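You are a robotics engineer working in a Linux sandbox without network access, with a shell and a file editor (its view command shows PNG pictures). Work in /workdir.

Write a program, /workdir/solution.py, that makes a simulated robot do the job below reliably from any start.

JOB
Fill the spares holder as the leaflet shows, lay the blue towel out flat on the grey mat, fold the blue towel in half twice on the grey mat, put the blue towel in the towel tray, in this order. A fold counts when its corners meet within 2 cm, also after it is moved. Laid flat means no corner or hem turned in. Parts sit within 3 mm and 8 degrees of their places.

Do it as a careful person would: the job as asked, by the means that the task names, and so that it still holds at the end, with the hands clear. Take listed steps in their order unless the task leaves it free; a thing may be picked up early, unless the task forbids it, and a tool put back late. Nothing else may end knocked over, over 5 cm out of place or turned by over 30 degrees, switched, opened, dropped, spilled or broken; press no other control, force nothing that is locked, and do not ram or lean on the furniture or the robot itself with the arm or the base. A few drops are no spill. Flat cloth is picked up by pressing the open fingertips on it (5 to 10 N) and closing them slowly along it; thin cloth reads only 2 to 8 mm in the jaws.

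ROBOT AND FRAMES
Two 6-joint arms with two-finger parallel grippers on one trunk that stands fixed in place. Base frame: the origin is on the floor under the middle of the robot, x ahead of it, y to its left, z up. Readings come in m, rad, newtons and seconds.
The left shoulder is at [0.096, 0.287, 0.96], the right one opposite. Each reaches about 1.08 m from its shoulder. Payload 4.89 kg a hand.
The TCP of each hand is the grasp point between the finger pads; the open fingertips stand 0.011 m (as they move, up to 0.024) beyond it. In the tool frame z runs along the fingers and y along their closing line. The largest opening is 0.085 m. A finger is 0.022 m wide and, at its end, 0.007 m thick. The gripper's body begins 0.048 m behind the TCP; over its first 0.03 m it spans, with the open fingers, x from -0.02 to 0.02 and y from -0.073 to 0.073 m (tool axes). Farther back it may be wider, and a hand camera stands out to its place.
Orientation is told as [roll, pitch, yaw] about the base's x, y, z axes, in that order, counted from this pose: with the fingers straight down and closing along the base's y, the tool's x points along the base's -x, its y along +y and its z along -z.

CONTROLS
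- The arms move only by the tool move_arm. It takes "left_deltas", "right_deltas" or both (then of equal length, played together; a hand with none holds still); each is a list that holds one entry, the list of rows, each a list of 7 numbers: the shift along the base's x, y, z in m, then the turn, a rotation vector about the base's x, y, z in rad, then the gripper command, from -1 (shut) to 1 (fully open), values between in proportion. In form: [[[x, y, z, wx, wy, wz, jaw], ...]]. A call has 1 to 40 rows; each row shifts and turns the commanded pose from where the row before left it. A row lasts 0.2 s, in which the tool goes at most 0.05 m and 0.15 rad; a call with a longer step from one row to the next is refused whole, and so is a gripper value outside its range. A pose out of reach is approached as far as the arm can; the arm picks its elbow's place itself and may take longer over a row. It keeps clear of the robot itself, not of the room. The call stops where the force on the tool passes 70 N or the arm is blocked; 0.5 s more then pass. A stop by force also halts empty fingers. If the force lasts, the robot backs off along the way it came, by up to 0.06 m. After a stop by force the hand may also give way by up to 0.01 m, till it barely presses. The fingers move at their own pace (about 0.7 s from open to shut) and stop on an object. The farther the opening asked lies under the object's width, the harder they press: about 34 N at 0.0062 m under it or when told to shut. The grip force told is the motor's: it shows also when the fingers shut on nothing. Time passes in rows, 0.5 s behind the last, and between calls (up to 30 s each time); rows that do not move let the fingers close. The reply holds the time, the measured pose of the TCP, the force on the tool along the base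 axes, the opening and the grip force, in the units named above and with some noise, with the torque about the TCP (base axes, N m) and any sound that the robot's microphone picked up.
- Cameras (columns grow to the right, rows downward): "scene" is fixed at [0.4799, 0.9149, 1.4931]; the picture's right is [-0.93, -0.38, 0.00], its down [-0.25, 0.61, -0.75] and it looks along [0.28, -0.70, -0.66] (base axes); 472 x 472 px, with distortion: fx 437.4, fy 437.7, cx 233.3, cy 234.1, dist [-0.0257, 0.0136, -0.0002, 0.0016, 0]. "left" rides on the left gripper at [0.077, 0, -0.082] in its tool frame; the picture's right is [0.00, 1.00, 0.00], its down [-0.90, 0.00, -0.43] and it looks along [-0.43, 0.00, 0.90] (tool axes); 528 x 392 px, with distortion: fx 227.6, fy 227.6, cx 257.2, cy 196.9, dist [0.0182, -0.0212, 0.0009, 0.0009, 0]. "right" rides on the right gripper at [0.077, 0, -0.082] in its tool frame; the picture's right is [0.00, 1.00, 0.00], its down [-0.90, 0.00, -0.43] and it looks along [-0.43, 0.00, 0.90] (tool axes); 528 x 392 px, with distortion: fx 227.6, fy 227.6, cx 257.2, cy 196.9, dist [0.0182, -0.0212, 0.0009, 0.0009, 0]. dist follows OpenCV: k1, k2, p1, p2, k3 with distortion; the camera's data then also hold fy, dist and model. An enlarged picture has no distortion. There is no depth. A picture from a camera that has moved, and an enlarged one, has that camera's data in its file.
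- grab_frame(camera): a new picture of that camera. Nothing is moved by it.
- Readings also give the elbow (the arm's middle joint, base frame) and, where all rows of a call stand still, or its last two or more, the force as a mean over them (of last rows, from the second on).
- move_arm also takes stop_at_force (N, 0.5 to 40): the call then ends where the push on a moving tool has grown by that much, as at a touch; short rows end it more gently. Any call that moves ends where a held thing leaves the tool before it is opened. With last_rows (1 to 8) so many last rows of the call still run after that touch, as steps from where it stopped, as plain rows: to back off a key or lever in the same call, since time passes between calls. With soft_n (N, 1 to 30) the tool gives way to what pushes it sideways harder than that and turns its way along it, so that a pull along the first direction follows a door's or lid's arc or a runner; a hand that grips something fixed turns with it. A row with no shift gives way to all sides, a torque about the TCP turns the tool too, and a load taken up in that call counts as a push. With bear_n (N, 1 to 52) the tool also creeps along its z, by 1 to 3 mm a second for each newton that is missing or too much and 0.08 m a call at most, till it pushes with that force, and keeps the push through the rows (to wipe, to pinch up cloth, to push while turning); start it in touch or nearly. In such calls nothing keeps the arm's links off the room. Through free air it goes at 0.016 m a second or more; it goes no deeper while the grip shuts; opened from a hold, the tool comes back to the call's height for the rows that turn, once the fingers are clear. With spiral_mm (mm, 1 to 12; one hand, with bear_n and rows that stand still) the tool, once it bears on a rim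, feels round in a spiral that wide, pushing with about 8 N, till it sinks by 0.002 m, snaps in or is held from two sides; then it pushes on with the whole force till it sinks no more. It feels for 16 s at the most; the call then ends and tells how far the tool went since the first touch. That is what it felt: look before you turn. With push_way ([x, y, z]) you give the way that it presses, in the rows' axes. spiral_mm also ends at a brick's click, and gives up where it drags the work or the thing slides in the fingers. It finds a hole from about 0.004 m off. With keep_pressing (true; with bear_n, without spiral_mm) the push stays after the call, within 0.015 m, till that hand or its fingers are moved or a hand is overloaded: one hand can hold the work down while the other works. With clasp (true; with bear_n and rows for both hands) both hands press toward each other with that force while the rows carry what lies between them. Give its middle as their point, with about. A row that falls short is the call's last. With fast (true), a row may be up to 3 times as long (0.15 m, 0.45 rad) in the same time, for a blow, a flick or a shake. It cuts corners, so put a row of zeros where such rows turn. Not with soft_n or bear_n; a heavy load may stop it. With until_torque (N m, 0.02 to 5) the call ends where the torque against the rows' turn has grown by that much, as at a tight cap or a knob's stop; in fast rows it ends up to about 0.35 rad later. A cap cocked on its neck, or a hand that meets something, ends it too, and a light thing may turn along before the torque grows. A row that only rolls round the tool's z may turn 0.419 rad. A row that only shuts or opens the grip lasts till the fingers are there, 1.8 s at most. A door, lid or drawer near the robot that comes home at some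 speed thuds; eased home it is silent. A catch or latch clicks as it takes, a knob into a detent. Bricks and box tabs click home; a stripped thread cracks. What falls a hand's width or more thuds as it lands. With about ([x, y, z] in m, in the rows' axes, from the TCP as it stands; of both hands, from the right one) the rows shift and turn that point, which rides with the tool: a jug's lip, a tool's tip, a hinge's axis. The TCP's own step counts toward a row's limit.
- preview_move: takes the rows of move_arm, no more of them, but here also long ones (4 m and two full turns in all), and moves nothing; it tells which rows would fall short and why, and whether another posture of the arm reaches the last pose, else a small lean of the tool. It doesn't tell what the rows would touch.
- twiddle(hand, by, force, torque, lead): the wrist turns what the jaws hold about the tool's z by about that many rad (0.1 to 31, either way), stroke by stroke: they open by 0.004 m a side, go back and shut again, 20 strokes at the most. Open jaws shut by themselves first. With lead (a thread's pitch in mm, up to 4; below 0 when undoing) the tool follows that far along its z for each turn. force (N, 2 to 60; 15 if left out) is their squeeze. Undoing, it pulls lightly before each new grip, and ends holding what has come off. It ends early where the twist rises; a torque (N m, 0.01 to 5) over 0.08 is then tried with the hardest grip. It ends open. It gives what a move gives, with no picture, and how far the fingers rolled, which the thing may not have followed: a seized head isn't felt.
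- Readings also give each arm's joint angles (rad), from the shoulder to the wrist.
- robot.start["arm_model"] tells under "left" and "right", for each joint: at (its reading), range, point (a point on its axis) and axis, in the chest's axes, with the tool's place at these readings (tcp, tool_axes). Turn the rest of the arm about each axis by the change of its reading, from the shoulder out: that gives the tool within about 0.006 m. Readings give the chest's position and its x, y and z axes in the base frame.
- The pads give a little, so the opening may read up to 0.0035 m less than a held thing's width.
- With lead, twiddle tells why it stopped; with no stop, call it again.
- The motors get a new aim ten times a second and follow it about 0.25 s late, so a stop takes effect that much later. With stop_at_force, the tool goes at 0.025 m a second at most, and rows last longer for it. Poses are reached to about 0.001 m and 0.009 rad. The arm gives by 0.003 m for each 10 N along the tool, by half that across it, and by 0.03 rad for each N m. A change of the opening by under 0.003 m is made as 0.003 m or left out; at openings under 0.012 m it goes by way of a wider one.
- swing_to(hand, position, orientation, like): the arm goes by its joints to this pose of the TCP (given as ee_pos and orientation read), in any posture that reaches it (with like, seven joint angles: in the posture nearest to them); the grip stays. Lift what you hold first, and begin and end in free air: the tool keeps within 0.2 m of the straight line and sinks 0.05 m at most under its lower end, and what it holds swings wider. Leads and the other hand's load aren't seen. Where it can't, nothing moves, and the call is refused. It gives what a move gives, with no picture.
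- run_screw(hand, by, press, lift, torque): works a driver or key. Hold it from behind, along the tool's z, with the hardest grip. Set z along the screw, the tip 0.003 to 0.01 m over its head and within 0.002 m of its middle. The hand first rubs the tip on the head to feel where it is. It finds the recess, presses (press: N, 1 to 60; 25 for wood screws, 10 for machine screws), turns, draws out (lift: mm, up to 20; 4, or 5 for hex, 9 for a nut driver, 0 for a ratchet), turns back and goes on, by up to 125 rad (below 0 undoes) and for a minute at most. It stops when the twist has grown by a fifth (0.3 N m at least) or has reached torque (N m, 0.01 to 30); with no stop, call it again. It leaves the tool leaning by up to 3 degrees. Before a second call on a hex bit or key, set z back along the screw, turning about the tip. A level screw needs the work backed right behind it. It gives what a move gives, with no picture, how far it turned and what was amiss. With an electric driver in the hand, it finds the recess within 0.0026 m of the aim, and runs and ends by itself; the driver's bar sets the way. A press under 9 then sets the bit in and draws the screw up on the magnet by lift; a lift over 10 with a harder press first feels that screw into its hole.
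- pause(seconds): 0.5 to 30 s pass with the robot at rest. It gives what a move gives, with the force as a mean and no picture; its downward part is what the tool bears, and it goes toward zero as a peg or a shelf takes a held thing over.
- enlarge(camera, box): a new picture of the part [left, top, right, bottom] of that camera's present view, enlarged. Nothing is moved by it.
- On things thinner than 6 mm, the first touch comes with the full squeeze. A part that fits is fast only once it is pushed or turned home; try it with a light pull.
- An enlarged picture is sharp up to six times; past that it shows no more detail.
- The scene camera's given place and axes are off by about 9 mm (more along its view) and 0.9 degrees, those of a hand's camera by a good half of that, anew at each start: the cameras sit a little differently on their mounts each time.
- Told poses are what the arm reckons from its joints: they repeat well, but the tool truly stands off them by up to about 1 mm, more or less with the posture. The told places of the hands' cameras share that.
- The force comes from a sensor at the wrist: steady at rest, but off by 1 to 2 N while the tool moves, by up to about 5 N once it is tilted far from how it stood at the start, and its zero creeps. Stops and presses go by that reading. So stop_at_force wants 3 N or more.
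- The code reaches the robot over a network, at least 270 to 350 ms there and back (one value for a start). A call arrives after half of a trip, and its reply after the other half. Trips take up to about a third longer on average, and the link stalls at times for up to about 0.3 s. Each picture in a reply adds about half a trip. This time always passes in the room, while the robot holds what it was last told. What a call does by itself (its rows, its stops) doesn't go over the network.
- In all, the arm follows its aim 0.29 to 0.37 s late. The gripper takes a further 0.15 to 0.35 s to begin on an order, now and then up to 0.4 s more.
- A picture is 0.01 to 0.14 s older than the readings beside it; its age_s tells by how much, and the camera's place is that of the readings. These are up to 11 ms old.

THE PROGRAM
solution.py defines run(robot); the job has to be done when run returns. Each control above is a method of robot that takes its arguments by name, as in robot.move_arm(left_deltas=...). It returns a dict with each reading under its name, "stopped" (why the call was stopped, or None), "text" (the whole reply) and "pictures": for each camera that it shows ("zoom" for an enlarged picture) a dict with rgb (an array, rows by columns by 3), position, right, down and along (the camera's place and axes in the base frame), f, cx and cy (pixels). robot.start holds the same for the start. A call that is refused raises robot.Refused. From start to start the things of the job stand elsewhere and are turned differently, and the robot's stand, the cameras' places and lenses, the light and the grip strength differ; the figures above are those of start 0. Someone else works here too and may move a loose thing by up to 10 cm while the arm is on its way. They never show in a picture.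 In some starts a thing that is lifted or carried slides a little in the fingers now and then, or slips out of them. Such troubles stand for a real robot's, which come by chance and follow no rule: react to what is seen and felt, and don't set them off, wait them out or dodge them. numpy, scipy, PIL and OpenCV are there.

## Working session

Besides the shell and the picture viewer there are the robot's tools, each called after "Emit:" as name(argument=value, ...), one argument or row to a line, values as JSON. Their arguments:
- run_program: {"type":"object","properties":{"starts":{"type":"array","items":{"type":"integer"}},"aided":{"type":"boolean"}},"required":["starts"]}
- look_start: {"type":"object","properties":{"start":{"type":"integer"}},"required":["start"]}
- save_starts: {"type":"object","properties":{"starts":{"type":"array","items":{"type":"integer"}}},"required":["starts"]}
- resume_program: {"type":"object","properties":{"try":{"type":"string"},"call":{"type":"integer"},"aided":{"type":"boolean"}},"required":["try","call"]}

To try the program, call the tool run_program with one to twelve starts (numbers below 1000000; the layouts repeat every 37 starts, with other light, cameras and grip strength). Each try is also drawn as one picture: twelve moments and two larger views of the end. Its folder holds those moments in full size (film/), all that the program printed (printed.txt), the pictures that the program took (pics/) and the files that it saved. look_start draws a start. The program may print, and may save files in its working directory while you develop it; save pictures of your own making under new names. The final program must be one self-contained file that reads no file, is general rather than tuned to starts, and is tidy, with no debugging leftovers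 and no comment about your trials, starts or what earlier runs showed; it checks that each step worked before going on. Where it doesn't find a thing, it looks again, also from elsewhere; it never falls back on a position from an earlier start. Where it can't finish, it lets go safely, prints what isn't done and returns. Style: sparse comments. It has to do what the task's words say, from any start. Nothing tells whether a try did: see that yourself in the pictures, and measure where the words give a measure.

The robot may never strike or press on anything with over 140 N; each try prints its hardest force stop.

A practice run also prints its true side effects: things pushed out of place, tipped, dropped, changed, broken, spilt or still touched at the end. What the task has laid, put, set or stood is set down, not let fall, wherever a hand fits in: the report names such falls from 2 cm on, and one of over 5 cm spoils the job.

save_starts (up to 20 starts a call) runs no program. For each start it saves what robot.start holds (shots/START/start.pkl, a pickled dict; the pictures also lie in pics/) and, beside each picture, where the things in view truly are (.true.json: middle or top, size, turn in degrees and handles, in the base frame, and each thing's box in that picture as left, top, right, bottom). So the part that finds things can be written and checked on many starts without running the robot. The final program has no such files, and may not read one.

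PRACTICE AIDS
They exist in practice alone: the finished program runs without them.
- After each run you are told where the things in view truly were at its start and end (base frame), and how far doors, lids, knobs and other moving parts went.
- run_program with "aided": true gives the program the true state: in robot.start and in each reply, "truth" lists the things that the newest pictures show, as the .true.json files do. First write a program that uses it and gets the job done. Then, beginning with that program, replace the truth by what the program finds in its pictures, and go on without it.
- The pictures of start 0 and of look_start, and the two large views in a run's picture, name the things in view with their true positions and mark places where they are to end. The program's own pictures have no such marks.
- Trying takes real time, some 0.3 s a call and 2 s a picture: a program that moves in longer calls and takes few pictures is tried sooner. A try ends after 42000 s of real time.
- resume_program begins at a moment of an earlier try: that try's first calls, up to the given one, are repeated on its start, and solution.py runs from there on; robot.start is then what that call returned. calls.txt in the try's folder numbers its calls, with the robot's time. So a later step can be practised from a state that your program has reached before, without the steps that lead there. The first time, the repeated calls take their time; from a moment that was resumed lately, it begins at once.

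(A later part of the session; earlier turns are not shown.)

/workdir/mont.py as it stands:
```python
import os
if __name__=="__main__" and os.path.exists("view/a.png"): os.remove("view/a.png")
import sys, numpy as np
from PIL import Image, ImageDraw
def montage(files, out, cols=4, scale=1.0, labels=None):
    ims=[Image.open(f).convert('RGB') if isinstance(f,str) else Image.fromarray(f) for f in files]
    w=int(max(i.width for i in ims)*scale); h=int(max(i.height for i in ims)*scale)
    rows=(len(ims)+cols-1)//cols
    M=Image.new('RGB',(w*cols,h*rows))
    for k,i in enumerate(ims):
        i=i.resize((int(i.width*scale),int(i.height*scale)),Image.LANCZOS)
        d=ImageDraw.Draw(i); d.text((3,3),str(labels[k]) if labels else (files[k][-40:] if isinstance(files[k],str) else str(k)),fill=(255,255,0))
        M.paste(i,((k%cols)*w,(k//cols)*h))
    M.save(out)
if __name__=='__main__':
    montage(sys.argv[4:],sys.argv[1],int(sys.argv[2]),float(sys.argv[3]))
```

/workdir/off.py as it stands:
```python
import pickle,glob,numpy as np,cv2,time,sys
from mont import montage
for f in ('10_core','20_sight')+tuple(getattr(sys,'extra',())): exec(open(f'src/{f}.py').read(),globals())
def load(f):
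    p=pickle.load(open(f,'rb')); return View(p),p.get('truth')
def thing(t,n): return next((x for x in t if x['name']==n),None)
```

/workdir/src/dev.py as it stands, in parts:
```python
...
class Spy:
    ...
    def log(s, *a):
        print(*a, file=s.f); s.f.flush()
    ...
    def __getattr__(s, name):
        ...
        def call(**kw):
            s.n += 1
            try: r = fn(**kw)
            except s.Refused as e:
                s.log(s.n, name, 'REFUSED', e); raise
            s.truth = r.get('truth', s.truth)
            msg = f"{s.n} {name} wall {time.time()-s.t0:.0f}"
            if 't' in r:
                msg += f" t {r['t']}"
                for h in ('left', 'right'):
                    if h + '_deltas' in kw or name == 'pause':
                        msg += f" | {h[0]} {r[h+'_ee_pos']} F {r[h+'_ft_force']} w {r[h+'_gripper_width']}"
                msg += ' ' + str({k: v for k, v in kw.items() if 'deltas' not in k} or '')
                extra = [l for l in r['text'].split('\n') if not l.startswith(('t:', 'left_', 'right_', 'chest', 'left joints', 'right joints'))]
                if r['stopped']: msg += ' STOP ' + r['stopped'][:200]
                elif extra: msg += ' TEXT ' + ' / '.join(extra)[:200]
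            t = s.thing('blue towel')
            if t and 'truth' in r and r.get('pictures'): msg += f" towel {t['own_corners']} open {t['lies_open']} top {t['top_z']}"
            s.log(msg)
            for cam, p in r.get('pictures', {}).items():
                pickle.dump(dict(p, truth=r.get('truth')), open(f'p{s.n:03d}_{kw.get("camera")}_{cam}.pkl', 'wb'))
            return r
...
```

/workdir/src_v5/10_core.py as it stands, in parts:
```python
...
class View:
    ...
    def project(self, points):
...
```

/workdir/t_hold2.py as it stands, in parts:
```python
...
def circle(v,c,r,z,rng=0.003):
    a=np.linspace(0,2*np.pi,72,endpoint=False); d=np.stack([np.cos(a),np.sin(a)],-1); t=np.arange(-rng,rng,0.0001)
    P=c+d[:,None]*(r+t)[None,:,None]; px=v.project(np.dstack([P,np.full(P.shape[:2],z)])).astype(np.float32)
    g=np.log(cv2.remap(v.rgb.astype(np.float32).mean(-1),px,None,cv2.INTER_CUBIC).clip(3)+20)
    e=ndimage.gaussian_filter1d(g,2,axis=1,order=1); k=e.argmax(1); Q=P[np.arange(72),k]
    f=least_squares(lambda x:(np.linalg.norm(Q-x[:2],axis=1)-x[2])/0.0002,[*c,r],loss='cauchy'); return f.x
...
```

View /workdir/view/a.png

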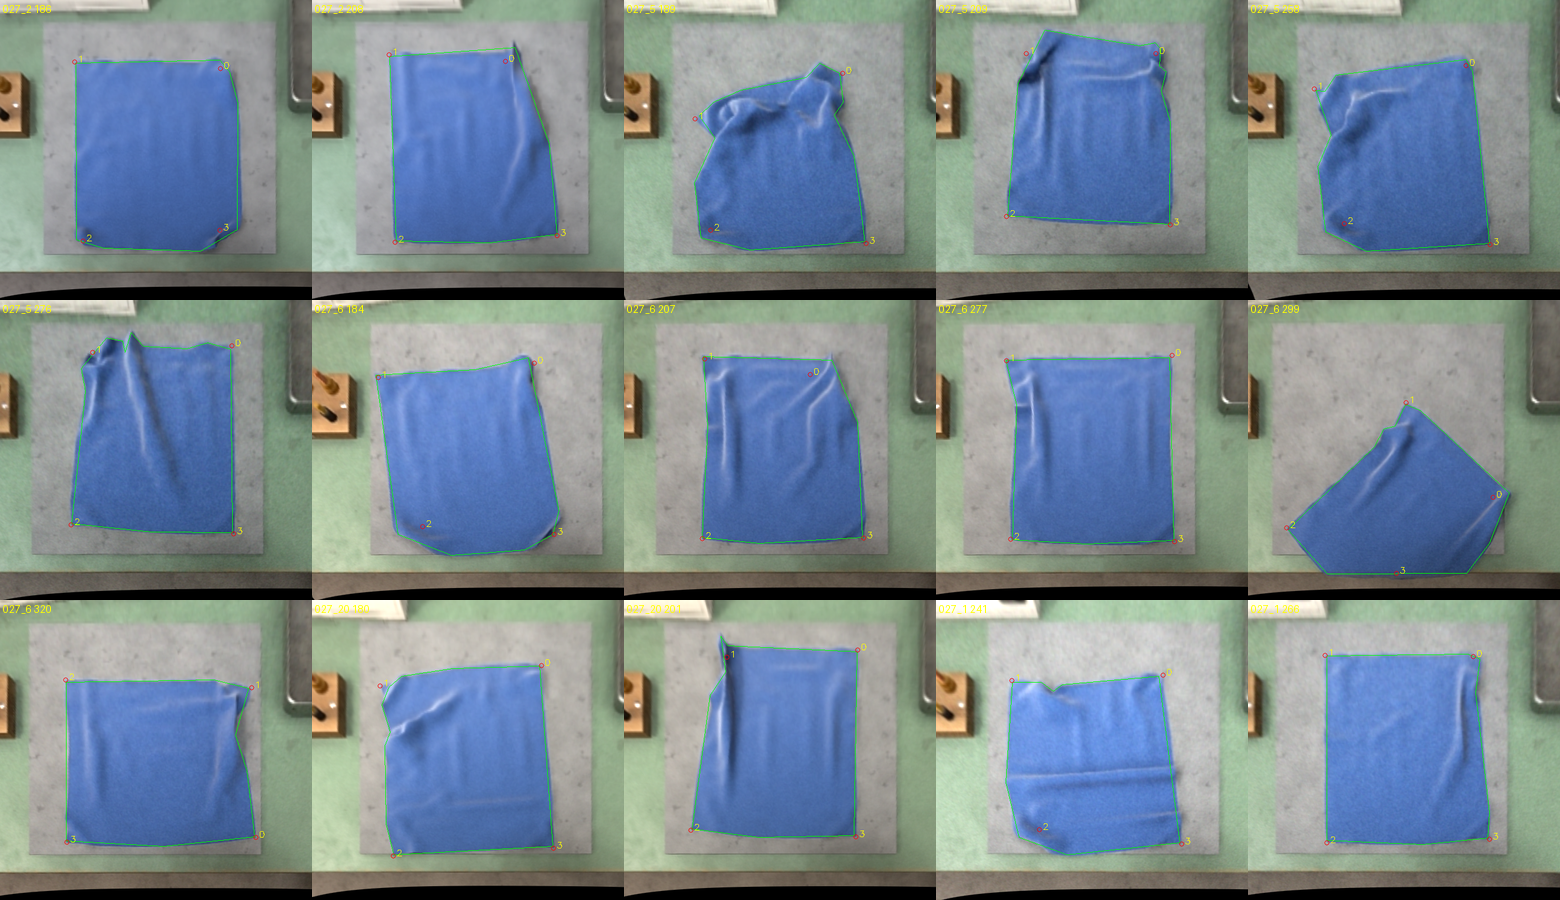

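```bash
cd /workdir && for s in 3 7 16 21; do grep -hE '^# (edge|grip)' runs/027_start$s/log.txt | tail -6 | sed -E 's/stopped in row.*measured one|stopped in row [0-9]+ .*way[^ ]*//' | cut -c1-260; echo; done; ls runs/027_start16/pics | tail -40 | tr '\n' ' '; ls runs/027_start16/*.pkl | tail -22 | xargs -n1 basename | tr '\n' ' '
```

```text
# grip 232 0.042 [('left', 0.0028, 0.0), ('right', 0.0023, 0.0)]
# grip 249 0.042 [('left', 0.0023, 0.0), ('right', 0.0021, 0.0)]
# edge 266 stopped in row 6 (right hand): the force on the tool changed by as much as was asked; the commanded pose now lies on the row's line, as far along as the tool got -1.5 -222.0 [-1.1  3.6 -0.8]
# grip 267 right 0.0023 [-1.5  3.9 -0.8]
# grip 273 0.042 [('left', 0.0016, 0.0)]
# grip 297 0.055 [('right', 0.0032, 0.11)]

# grip 215 0.042 [('left', 0.0021, 0.0), ('right', 0.0024, 0.0)]
# grip 232 0.042 [('left', 0.0024, 0.0), ('right', 0.0021, 0.0)]
# edge 249 stopped in row 7 (right hand): the force on the tool changed by as much as was asked; the commanded pose now lies on the row's line, as far along as the tool got 0.5782 -226.0 [0.9 0.6 5. ]
# grip 250 right 0.0038 [-0.6  0.7  5.3]
# grip 256 0.042 [('left', 0.0021, 0.0)]
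# grip 280 0.055 [('right', 0.0032, 0.11)]

# grip 300 0.042 [('left', 0.0023, 0.0), ('right', 0.0023, 0.0)]
# grip 317 0.042 [('left', 0.0027, 0.0), ('right', 0.0019, 0.0)]
# edge 335 stopped in row 8 (left hand): the force on the tool changed by as much as was asked; the commanded pose now lies on the row's line, as far along as the tool got 2.6 -228.0 [-1.4  0.2  0.3]
# grip 336 left 0.0053 [-1.3  0.   0.9]
# grip 342 0.042 [('right', 0.0019, 0.0)]
# grip 366 0.055 [('right', 0.003, 0.11)]

# grip 265 0.042 [('left', 0.0023, 0.0), ('right', 0.0023, 0.0)]
# grip 282 0.042 [('left', 0.0019, 0.0), ('right', 0.0019, 0.0)]
# edge 301 stopped in row 7 (right hand): the force on the tool changed by as much as was asked; the commanded pose now lies on the row's line, as far along as the tool got 0.0814 -224.0 [-4.  -1.4 -0.9]
# grip 302 right 0.0023 [-2.3 -0.9 -0.9]
# grip 308 0.042 [('left', 0.0019, 0.0)]
# grip 332 0.055 [('right', 0.003, 0.11)]

348_zoom.json 348_zoom.png 350_zoom.json 350_zoom.png 351_zoom.json 351_zoom.png 356_right.json 356_right.png 358_zoom.json 358_zoom.png 359_zoom.json 359_zoom.png 378_right.json 378_right.png 382_zoom.json 382_zoom.png 385_zoom.json 385_zoom.png 391_zoom.json 391_zoom.png 392_zoom.json 392_zoom.png 394_zoom.json 394_zoom.png 395_zoom.json 395_zoom.png 398_zoom.json 398_zoom.png 399_zoom.json 399_zoom.png 405_right.json 405_right.png 407_zoom.json 407_zoom.png 409_right.json 409_right.png 411_zoom.json 411_zoom.png 421_right.json 421_right.png p295_right_right.pkl p301_left_zoom.pkl p302_right_zoom.pkl p304_left_zoom.pkl p305_right_zoom.pkl p310_right_right.pkl p312_left_zoom.pkl p313_right_zoom.pkl p331_right_right.pkl p334_left_zoom.pkl p337_left_zoom.pkl p343_left_zoom.pkl p344_right_zoom.pkl p346_left_zoom.pkl p347_right_zoom.pkl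 p349_left_zoom.pkl p350_right_zoom.pkl p356_right_right.pkl p358_left_zoom.pkl p360_right_right.pkl p362_right_zoom.pkl p371_right_right.pkl 
```

```bash
cd /workdir && cat > pk.py <<'E'
"""pk.py cols scale run:first:last ... -> the program's pictures between two calls"""
from off import *
import os
out=[]
for a in sys.argv[3:]:
    run,lo,hi=a.split(':')
    for f in sorted(glob.glob(f'runs/{run[:3]}_start{run[4:]}/p*.pkl')):
        n=int(os.path.basename(f)[1:].split('_')[0])
        if not int(lo)<=n<=int(hi): continue
        v,tr=load(f); im=np.clip(v.rgb.astype(float)*1.35,0,255).astype(np.uint8)
        t=thing(tr or [],'blue towel')
        if t:
            for k,p in enumerate(v.project(np.array(t['own_corners']))):
                if abs(p).max()<3000: cv2.circle(im,tuple(np.int32(p)),5,(255,0,0),1); cv2.putText(im,str(k),tuple(np.int32(p+5)),0,0.5,(255,255,0))
        out.append((cv2.resize(im,(528,392)),run+' '+os.path.basename(f)[1:-4]))
if os.path.exists('view/a.png'): os.remove('view/a.png')
montage([s[0] for s in out],'view/a.png',int(sys.argv[1]),float(sys.argv[2]),[s[1] for s in out])
E
python3 pk.py 4 0.75 027_16:308:358
```

```text
(no output)
```

View /workdir/view/a.png

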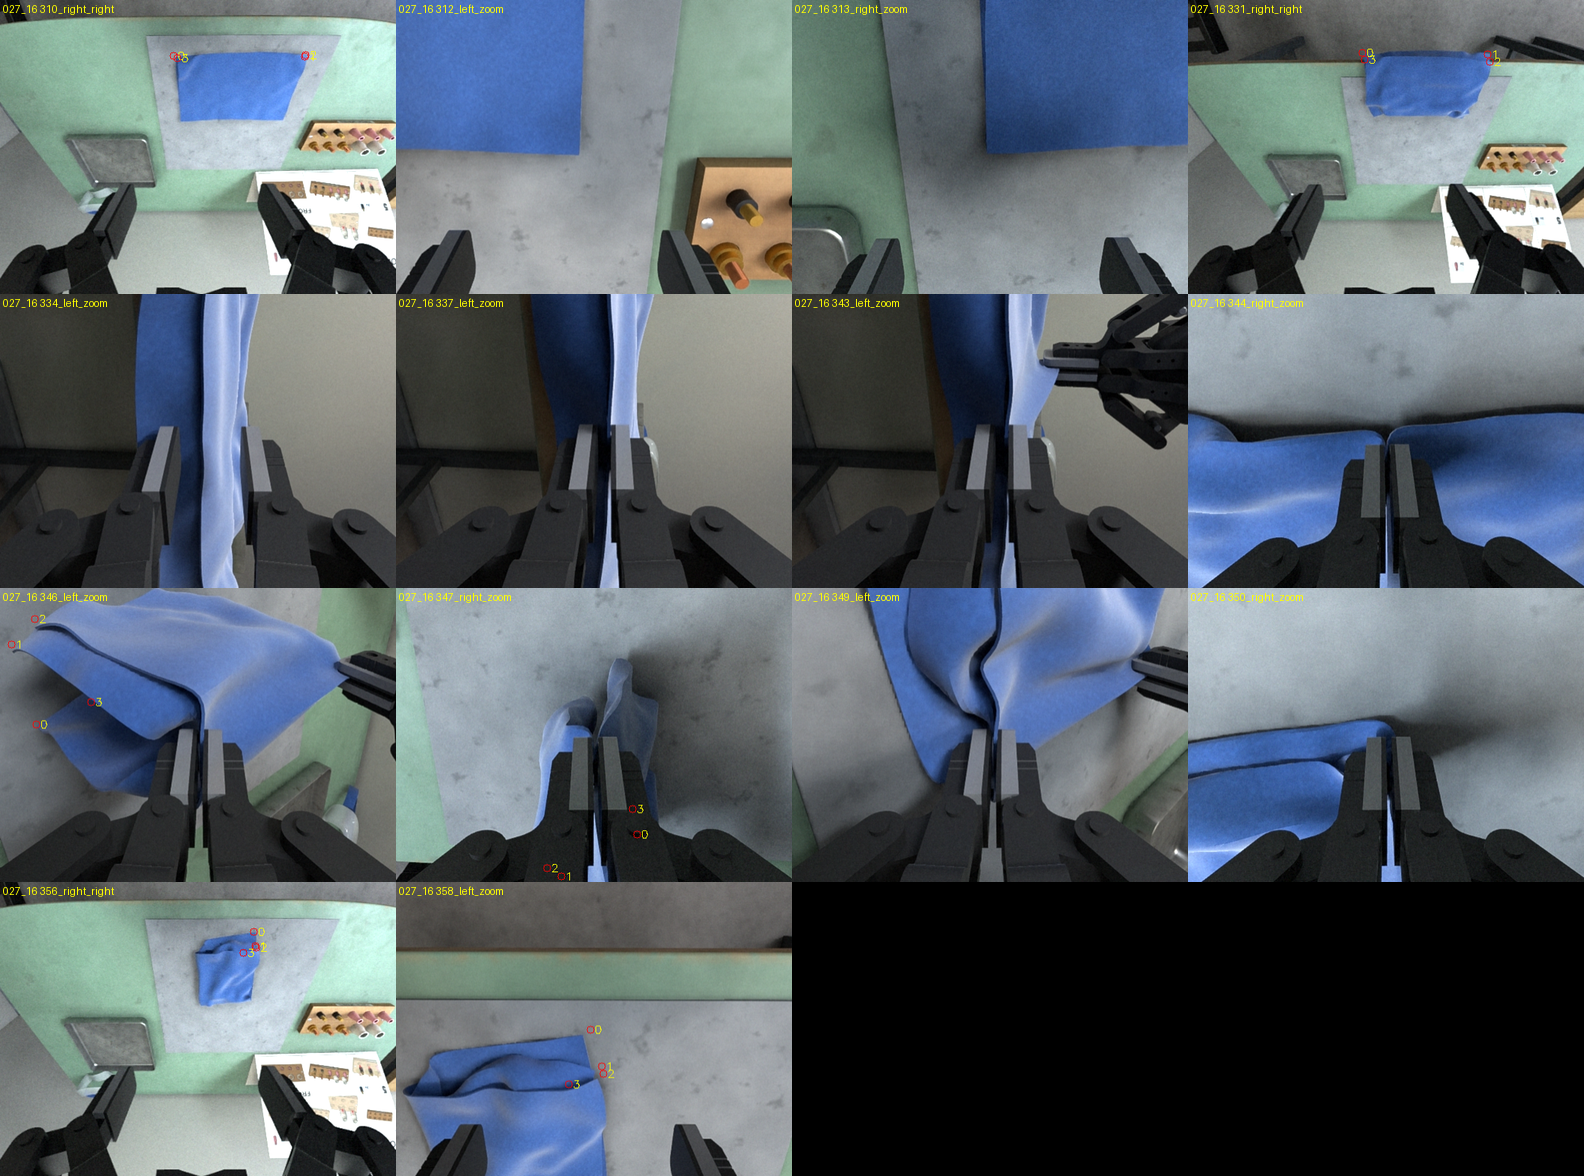

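```bash
cd /workdir && for d in runs/0*; do echo -n "${d#runs/} $(stat -c %y $d | cut -c9-16) $(tail -1 $d/log.txt 2>/dev/null | grep -oE 'wall [0-9]+') ; "; done | fold -w 230 | head -30; grep -l resume exp/*; ls exp
```

```text
003_start0 02 10:33  ; 004_start0 02 10:33  ; 005_start0 02 10:33 wall 242 ; 005_start1 02 10:33 wall 393 ; 005_start2 02 10:33 wall 479 ; 005_start3 02 10:33 wall 337 ; 006_start1 02 10:33 wall 190 ; 007_start1 02 10:33 wall 189 
; 008_start1 02 10:33 wall 513 ; 009_start1 02 10:33 wall 392 ; 010_start1 02 10:33 wall 197 ; 011_start0 02 10:33 wall 1717 ; 011_start2 02 10:33 wall 1239 ; 011_start3 02 10:33 wall 1612 ; 011_start4 02 10:33 wall 2299 ; 011_sta
rt5 02 10:33 wall 510 ; 011_start6 02 10:33 wall 1911 ; 011_start7 02 10:33 wall 2499 ; 011_start8 02 10:33 wall 2079 ; 012_start2 02 10:33 wall 139 ; 013_start1 02 10:33 wall 256 ; 014_start2 02 10:33  ; 015_start2 02 10:33 wall 
336 ; 016_start2 02 10:33  ; 017_start1 02 10:33  ; 017_start10 02 10:33  ; 017_start11 02 10:33  ; 017_start12 02 10:33  ; 017_start13 02 10:33  ; 017_start14 02 10:33  ; 017_start15 02 10:33  ; 017_start9 02 10:33  ; 018_start1 
02 10:34  ; 018_start12 02 10:34  ; 018_start13 02 10:34  ; 018_start19 02 10:34  ; 018_start28 02 10:34  ; 018_start31 02 10:34  ; 018_start4 02 10:34  ; 018_start6 02 10:34  ; 018_start7 02 10:34  ; 018_start8 02 10:34  ; 019_st
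art10 02 10:34 wall 651 ; 019_start11 02 10:34 wall 629 ; 019_start2 02 10:34 wall 670 ; 019_start3 02 10:34  ; 019_start5 02 10:34  ; 019_start9 02 10:34 wall 864 ; 020_start16 02 10:34  ; 020_start17 02 10:34  ; 020_start18 02 1
0:34  ; 020_start20 02 10:34  ; 020_start21 02 10:34  ; 020_start22 02 10:34  ; 020_start23 02 10:34  ; 020_start24 02 10:34  ; 020_start25 02 10:34  ; 020_start26 02 10:34  ; 021_start1 02 10:35  ; 021_start10 02 10:35  ; 021_sta
rt11 02 10:35  ; 021_start12 02 10:35  ; 021_start2 02 10:35  ; 021_start3 02 10:35  ; 021_start4 02 10:35  ; 021_start5 02 10:35  ; 021_start6 02 10:35  ; 021_start7 02 10:35  ; 021_start8 02 10:35  ; 021_start9 02 10:35  ; 022_s
tart1 02 10:35  ; 022_start12 02 10:35  ; 022_start16 02 10:35  ; 022_start17 02 10:35  ; 022_start18 02 10:35  ; 022_start20 02 10:35  ; 022_start21 02 10:35  ; 022_start22 02 10:35  ; 022_start23 02 10:35  ; 022_start24 02 10:35
  ; 022_start25 02 10:35  ; 022_start26 02 10:35  ; 023_start1 02 21:46  ; 023_start16 02 21:46  ; 023_start17 02 21:46  ; 023_start18 02 21:44  ; 023_start2 02 21:38  ; 023_start20 02 21:45  ; 023_start21 02 21:52  ; 023_start3 0
2 21:46  ; 023_start4 02 21:38  ; 023_start5 02 21:36  ; 023_start6 02 21:45  ; 023_start7 02 21:35  ; 024_start1 02 22:29  ; 024_start16 02 22:18  ; 024_start17 02 22:43 wall 2334 ; 024_start18 02 22:21  ; 024_start2 02 22:20  ; 
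024_start20 02 22:17  ; 024_start21 02 22:16  ; 024_start3 02 22:16  ; 024_start4 02 22:19  ; 024_start5 02 22:19 wall 853 ; 024_start6 02 22:42  ; 024_start7 02 22:17  ; 025_start1 02 23:04  ; 025_start16 02 23:02  ; 025_start17 
02 23:02  ; 025_start18 02 23:03  ; 025_start2 02 23:02  ; 025_start20 02 23:04  ; 025_start21 02 23:01  ; 025_start3 02 22:59  ; 025_start4 02 23:13 wall 1370 ; 025_start5 02 23:02  ; 025_start6 02 23:04  ; 025_start7 02 23:00  ;
 026_start1 03 00:53  ; 026_start16 03 00:55  ; 026_start17 03 01:03  ; 026_start18 03 00:51  ; 026_start2 03 00:52  ; 026_start20 03 00:50  ; 026_start21 03 00:57  ; 026_start3 03 00:53  ; 026_start4 03 00:50  ; 026_start5 03 01:
02  ; 026_start6 03 00:53  ; 026_start7 03 00:59  ; 027_start1 03 01:50  ; 027_start16 03 01:58  ; 027_start17 03 01:32  ; 027_start18 03 01:53  ; 027_start2 03 01:54  ; 027_start20 03 01:54  ; 027_start21 03 01:53  ; 027_start3 0
3 01:50  ; 027_start4 03 02:02  ; 027_start5 03 01:53  ; 027_start6 03 02:01  ; 027_start7 03 01:49  ; common.py
e1.py
e10.py
e11.py
e12.py
e13.py
e14.py
e15.py
e16.py
e17.py
e18.py
e19.py
e2.py
e20.py
e21.py
e22.py
e23.py
e3.py
e4.py
e5.py
e6.py
e7.py
e8.py
e9.py
lib2.py
```

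```bash
cd /workdir && cat > lastc.py <<'E'
import re,glob,sys,itertools,numpy as np
for d in sorted(glob.glob('runs/0[012]*')):
    try: L=[l for l in open(d+'/log.txt') if ' towel [[' in l]
    except: continue
    out=[]
    for l in L:
        m=re.search(r'towel (\[\[.*\]\]) open ([0-9.]+)',l); c=np.array(eval(m[1])); o=float(m[2])
        g=sorted(np.linalg.norm(p-q)*1000 for p,q in itertools.combinations(c,2))
        if g[-1]<70 and c[:,2].max()<.79 and .22<o<.33 : out.append('%s:%d'%(l.split()[0],g[-1]))
    if out and d<'runs/026': print(d,out[-4:])
E
python3 lastc.py; sed -n 1,200p src_v2/50_fold.py
```

```text
runs/015_start2 ['30:42', '32:45', '34:39', '38:39']
runs/022_start12 ['233:60', '235:60', '237:60', '246:67']
runs/022_start17 ['189:38', '191:38', '193:38', '202:40']
runs/022_start18 ['196:45', '198:45', '200:45', '209:56']
runs/022_start22 ['234:29', '236:29', '238:29', '247:37']
runs/022_start24 ['188:51', '207:37']
runs/022_start26 ['192:33', '194:33', '196:33', '205:43']
runs/023_start16 ['154:49', '156:49', '158:49', '167:36']
runs/023_start17 ['156:36', '158:36', '160:36', '169:37']
runs/023_start18 ['156:66', '158:66', '160:66', '169:48']


class Folding(TowelWork):
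    """Folds the flat towel twice and brings it to the tray."""

    def swing(self, goals, turns, z, leans=None):
        """Carry the held edge over in a low arc."""
        arms = self.arms
        starts = {h: fingertips(arms.aim[h])[:2] for h in goals}
        arc = ((0.15, 0.045), (0.35, 0.085), (0.55, 0.09), (0.8, 0.035), (0.92, 0.008), (1, 0))
        self.carry(*({**{h: arms.tips(h, starts[h] + part * (goals[h] - starts[h]), z + height, arms.aim[h][3] + part * turns[h],
                                      leans[h] if leans else (0, 0)) for h in goals}, "step": 0.025} for part, height in arc))

    def first_fold(self, shape):
        """The far hem comes onto the near hem."""
        corners = shape.named()
        near = self.look_at_tips({h: (tip, way, 0.0) for h, (tip, way, _) in self.corner_edges(corners, "near").items()})
        depths = self.take_corners(corners, "far")
        goals = {h: tip + way * (depths[h] + (0.005 if h == "right" else 0)) for h, (tip, way, _) in near.items()}
        self.swing(goals, {h: -SIDE[h] * np.pi / 2 for h in HANDS}, self.mat_z + 0.008)
        self.note("peek", HANDS)
        self.wipe_out({h: -near[h][1] for h in HANDS}, max(depths.values()), self.mat_z + 0.004)
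        return {h: near[h][0] for h in HANDS}

    def lean(self, hand, lean):
        """Lean the hand about its fingertips."""
        tips = fingertips(self.arms.aim[hand])
        self.carry({hand: self.arms.tips(hand, tips[:2], tips[2], lean=lean)})

    def second_fold(self, shape, depth=0.032):
        """The right end comes onto the left end; the left hand takes the corners, the right hand the crease."""
        arms, corners = self.arms, shape.named()
        ways = self.diagonals(corners, "near")
        arms.move({"right": self.bench.aside("right")})
        target = self.look_at_tips({"left": (corners["near", "left"], ways["left"], 0.0)})["left"][0]
        edges = self.look_at_tips({"left": (corners["near", "right"], ways["right"], bearing(ways["right"]) - np.pi / 2)})
        self.scoop(edges, depth, 2)
        self.note("peek", ["left"])
        if "left" not in self.holding:
            raise Trouble("the towel's corners would not be picked up")
        leans = {"left": (0.55, -0.2), "right": (0.0, 0.1)}
        self.lean("left", leans["left"])
        start, end = (unit(corners["far", h] - corners["near", h]) for h in ("right", "left"))
        crease = corners["far", "right"] - 0.02 * start
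        arms.move({"right": arms.tips("right", crease + [0, -0.1], self.mat_z + 0.12, 0)})
        self.scoop({"right": (crease, across(start), bearing(start))}, 0.028, 2)
        if "right" not in self.holding:
            raise Trouble("the towel's crease would not be picked up")
        goals = {"left": target + ways["left"] * depth,
                 "right": target + end * (distance(edges["left"][0], crease)) - across(end) * 0.028}
        turn = wrap(bearing(end) - bearing(start))
        self.swing(goals, {"left": np.pi / 2 + turn, "right": turn}, self.mat_z + 0.012, leans)
        self.wipe_out({"right": across(end)}, 0.028, self.mat_z + 0.009)
        arms.move({"right": shifted(arms.aim["right"], (0, -0.15), 0.05)}, {"right": self.bench.aside("right")})
        self.lean("left", (0, 0))
        self.note("peek", ["left"])
        self.wipe_out({"left": -ways["left"]}, depth, self.mat_z + 0.008)

    def find_tray(self):
        grid = Grid(self.mat + [0.12, -0.38], np.array([0.26, 0.3]), 0.002)
        for offset in ((-0.02, -0.33), (0.02, -0.42), (-0.08, -0.25)):
            view = self.look_from("right", offset, 0.3)
            middle, score = find_rectangle([view], grid, self.table_z + TRAY_RIM, TRAY)
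            self.note("tray", middle, score)
            if score > 0.4:
                return middle, view
        raise Trouble("the tray was not found")

    def to_tray(self, shape, tray, depth=0.04):
        """Draw the folded towel by its closed corner over the rim, so that it keeps its shape."""
        arms, corners = self.arms, shape.named()
        into = self.diagonals(corners, "far")["right"]
        edges = self.look_at_tips({"right": (corners["far", "right"], into, bearing(into) - np.pi / 2)})
        self.scoop(edges, depth, 4)
        if "right" not in self.holding:
            raise Trouble("the folded towel would not be picked up")
        start = edges["right"][0] + into * depth
        goal = tray - into * (distance(corners["far", "right"], corners["near", "left"]) / 2 + 0.008 - depth)
        way, length = unit(goal - start), distance(goal, start)
        path = ((length - 0.08, 0.05), (0.26, 0.075), (0.12, 0.065), (0.03, 0.03), (0, 0.02))
        self.carry(*({"right": arms.tips("right", goal - way * min(back, length), self.table_z + height), "step": 0.025} for back, height in path))
        self.wipe_out({"right": -into}, depth - 0.008, self.table_z + 0.013)
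```

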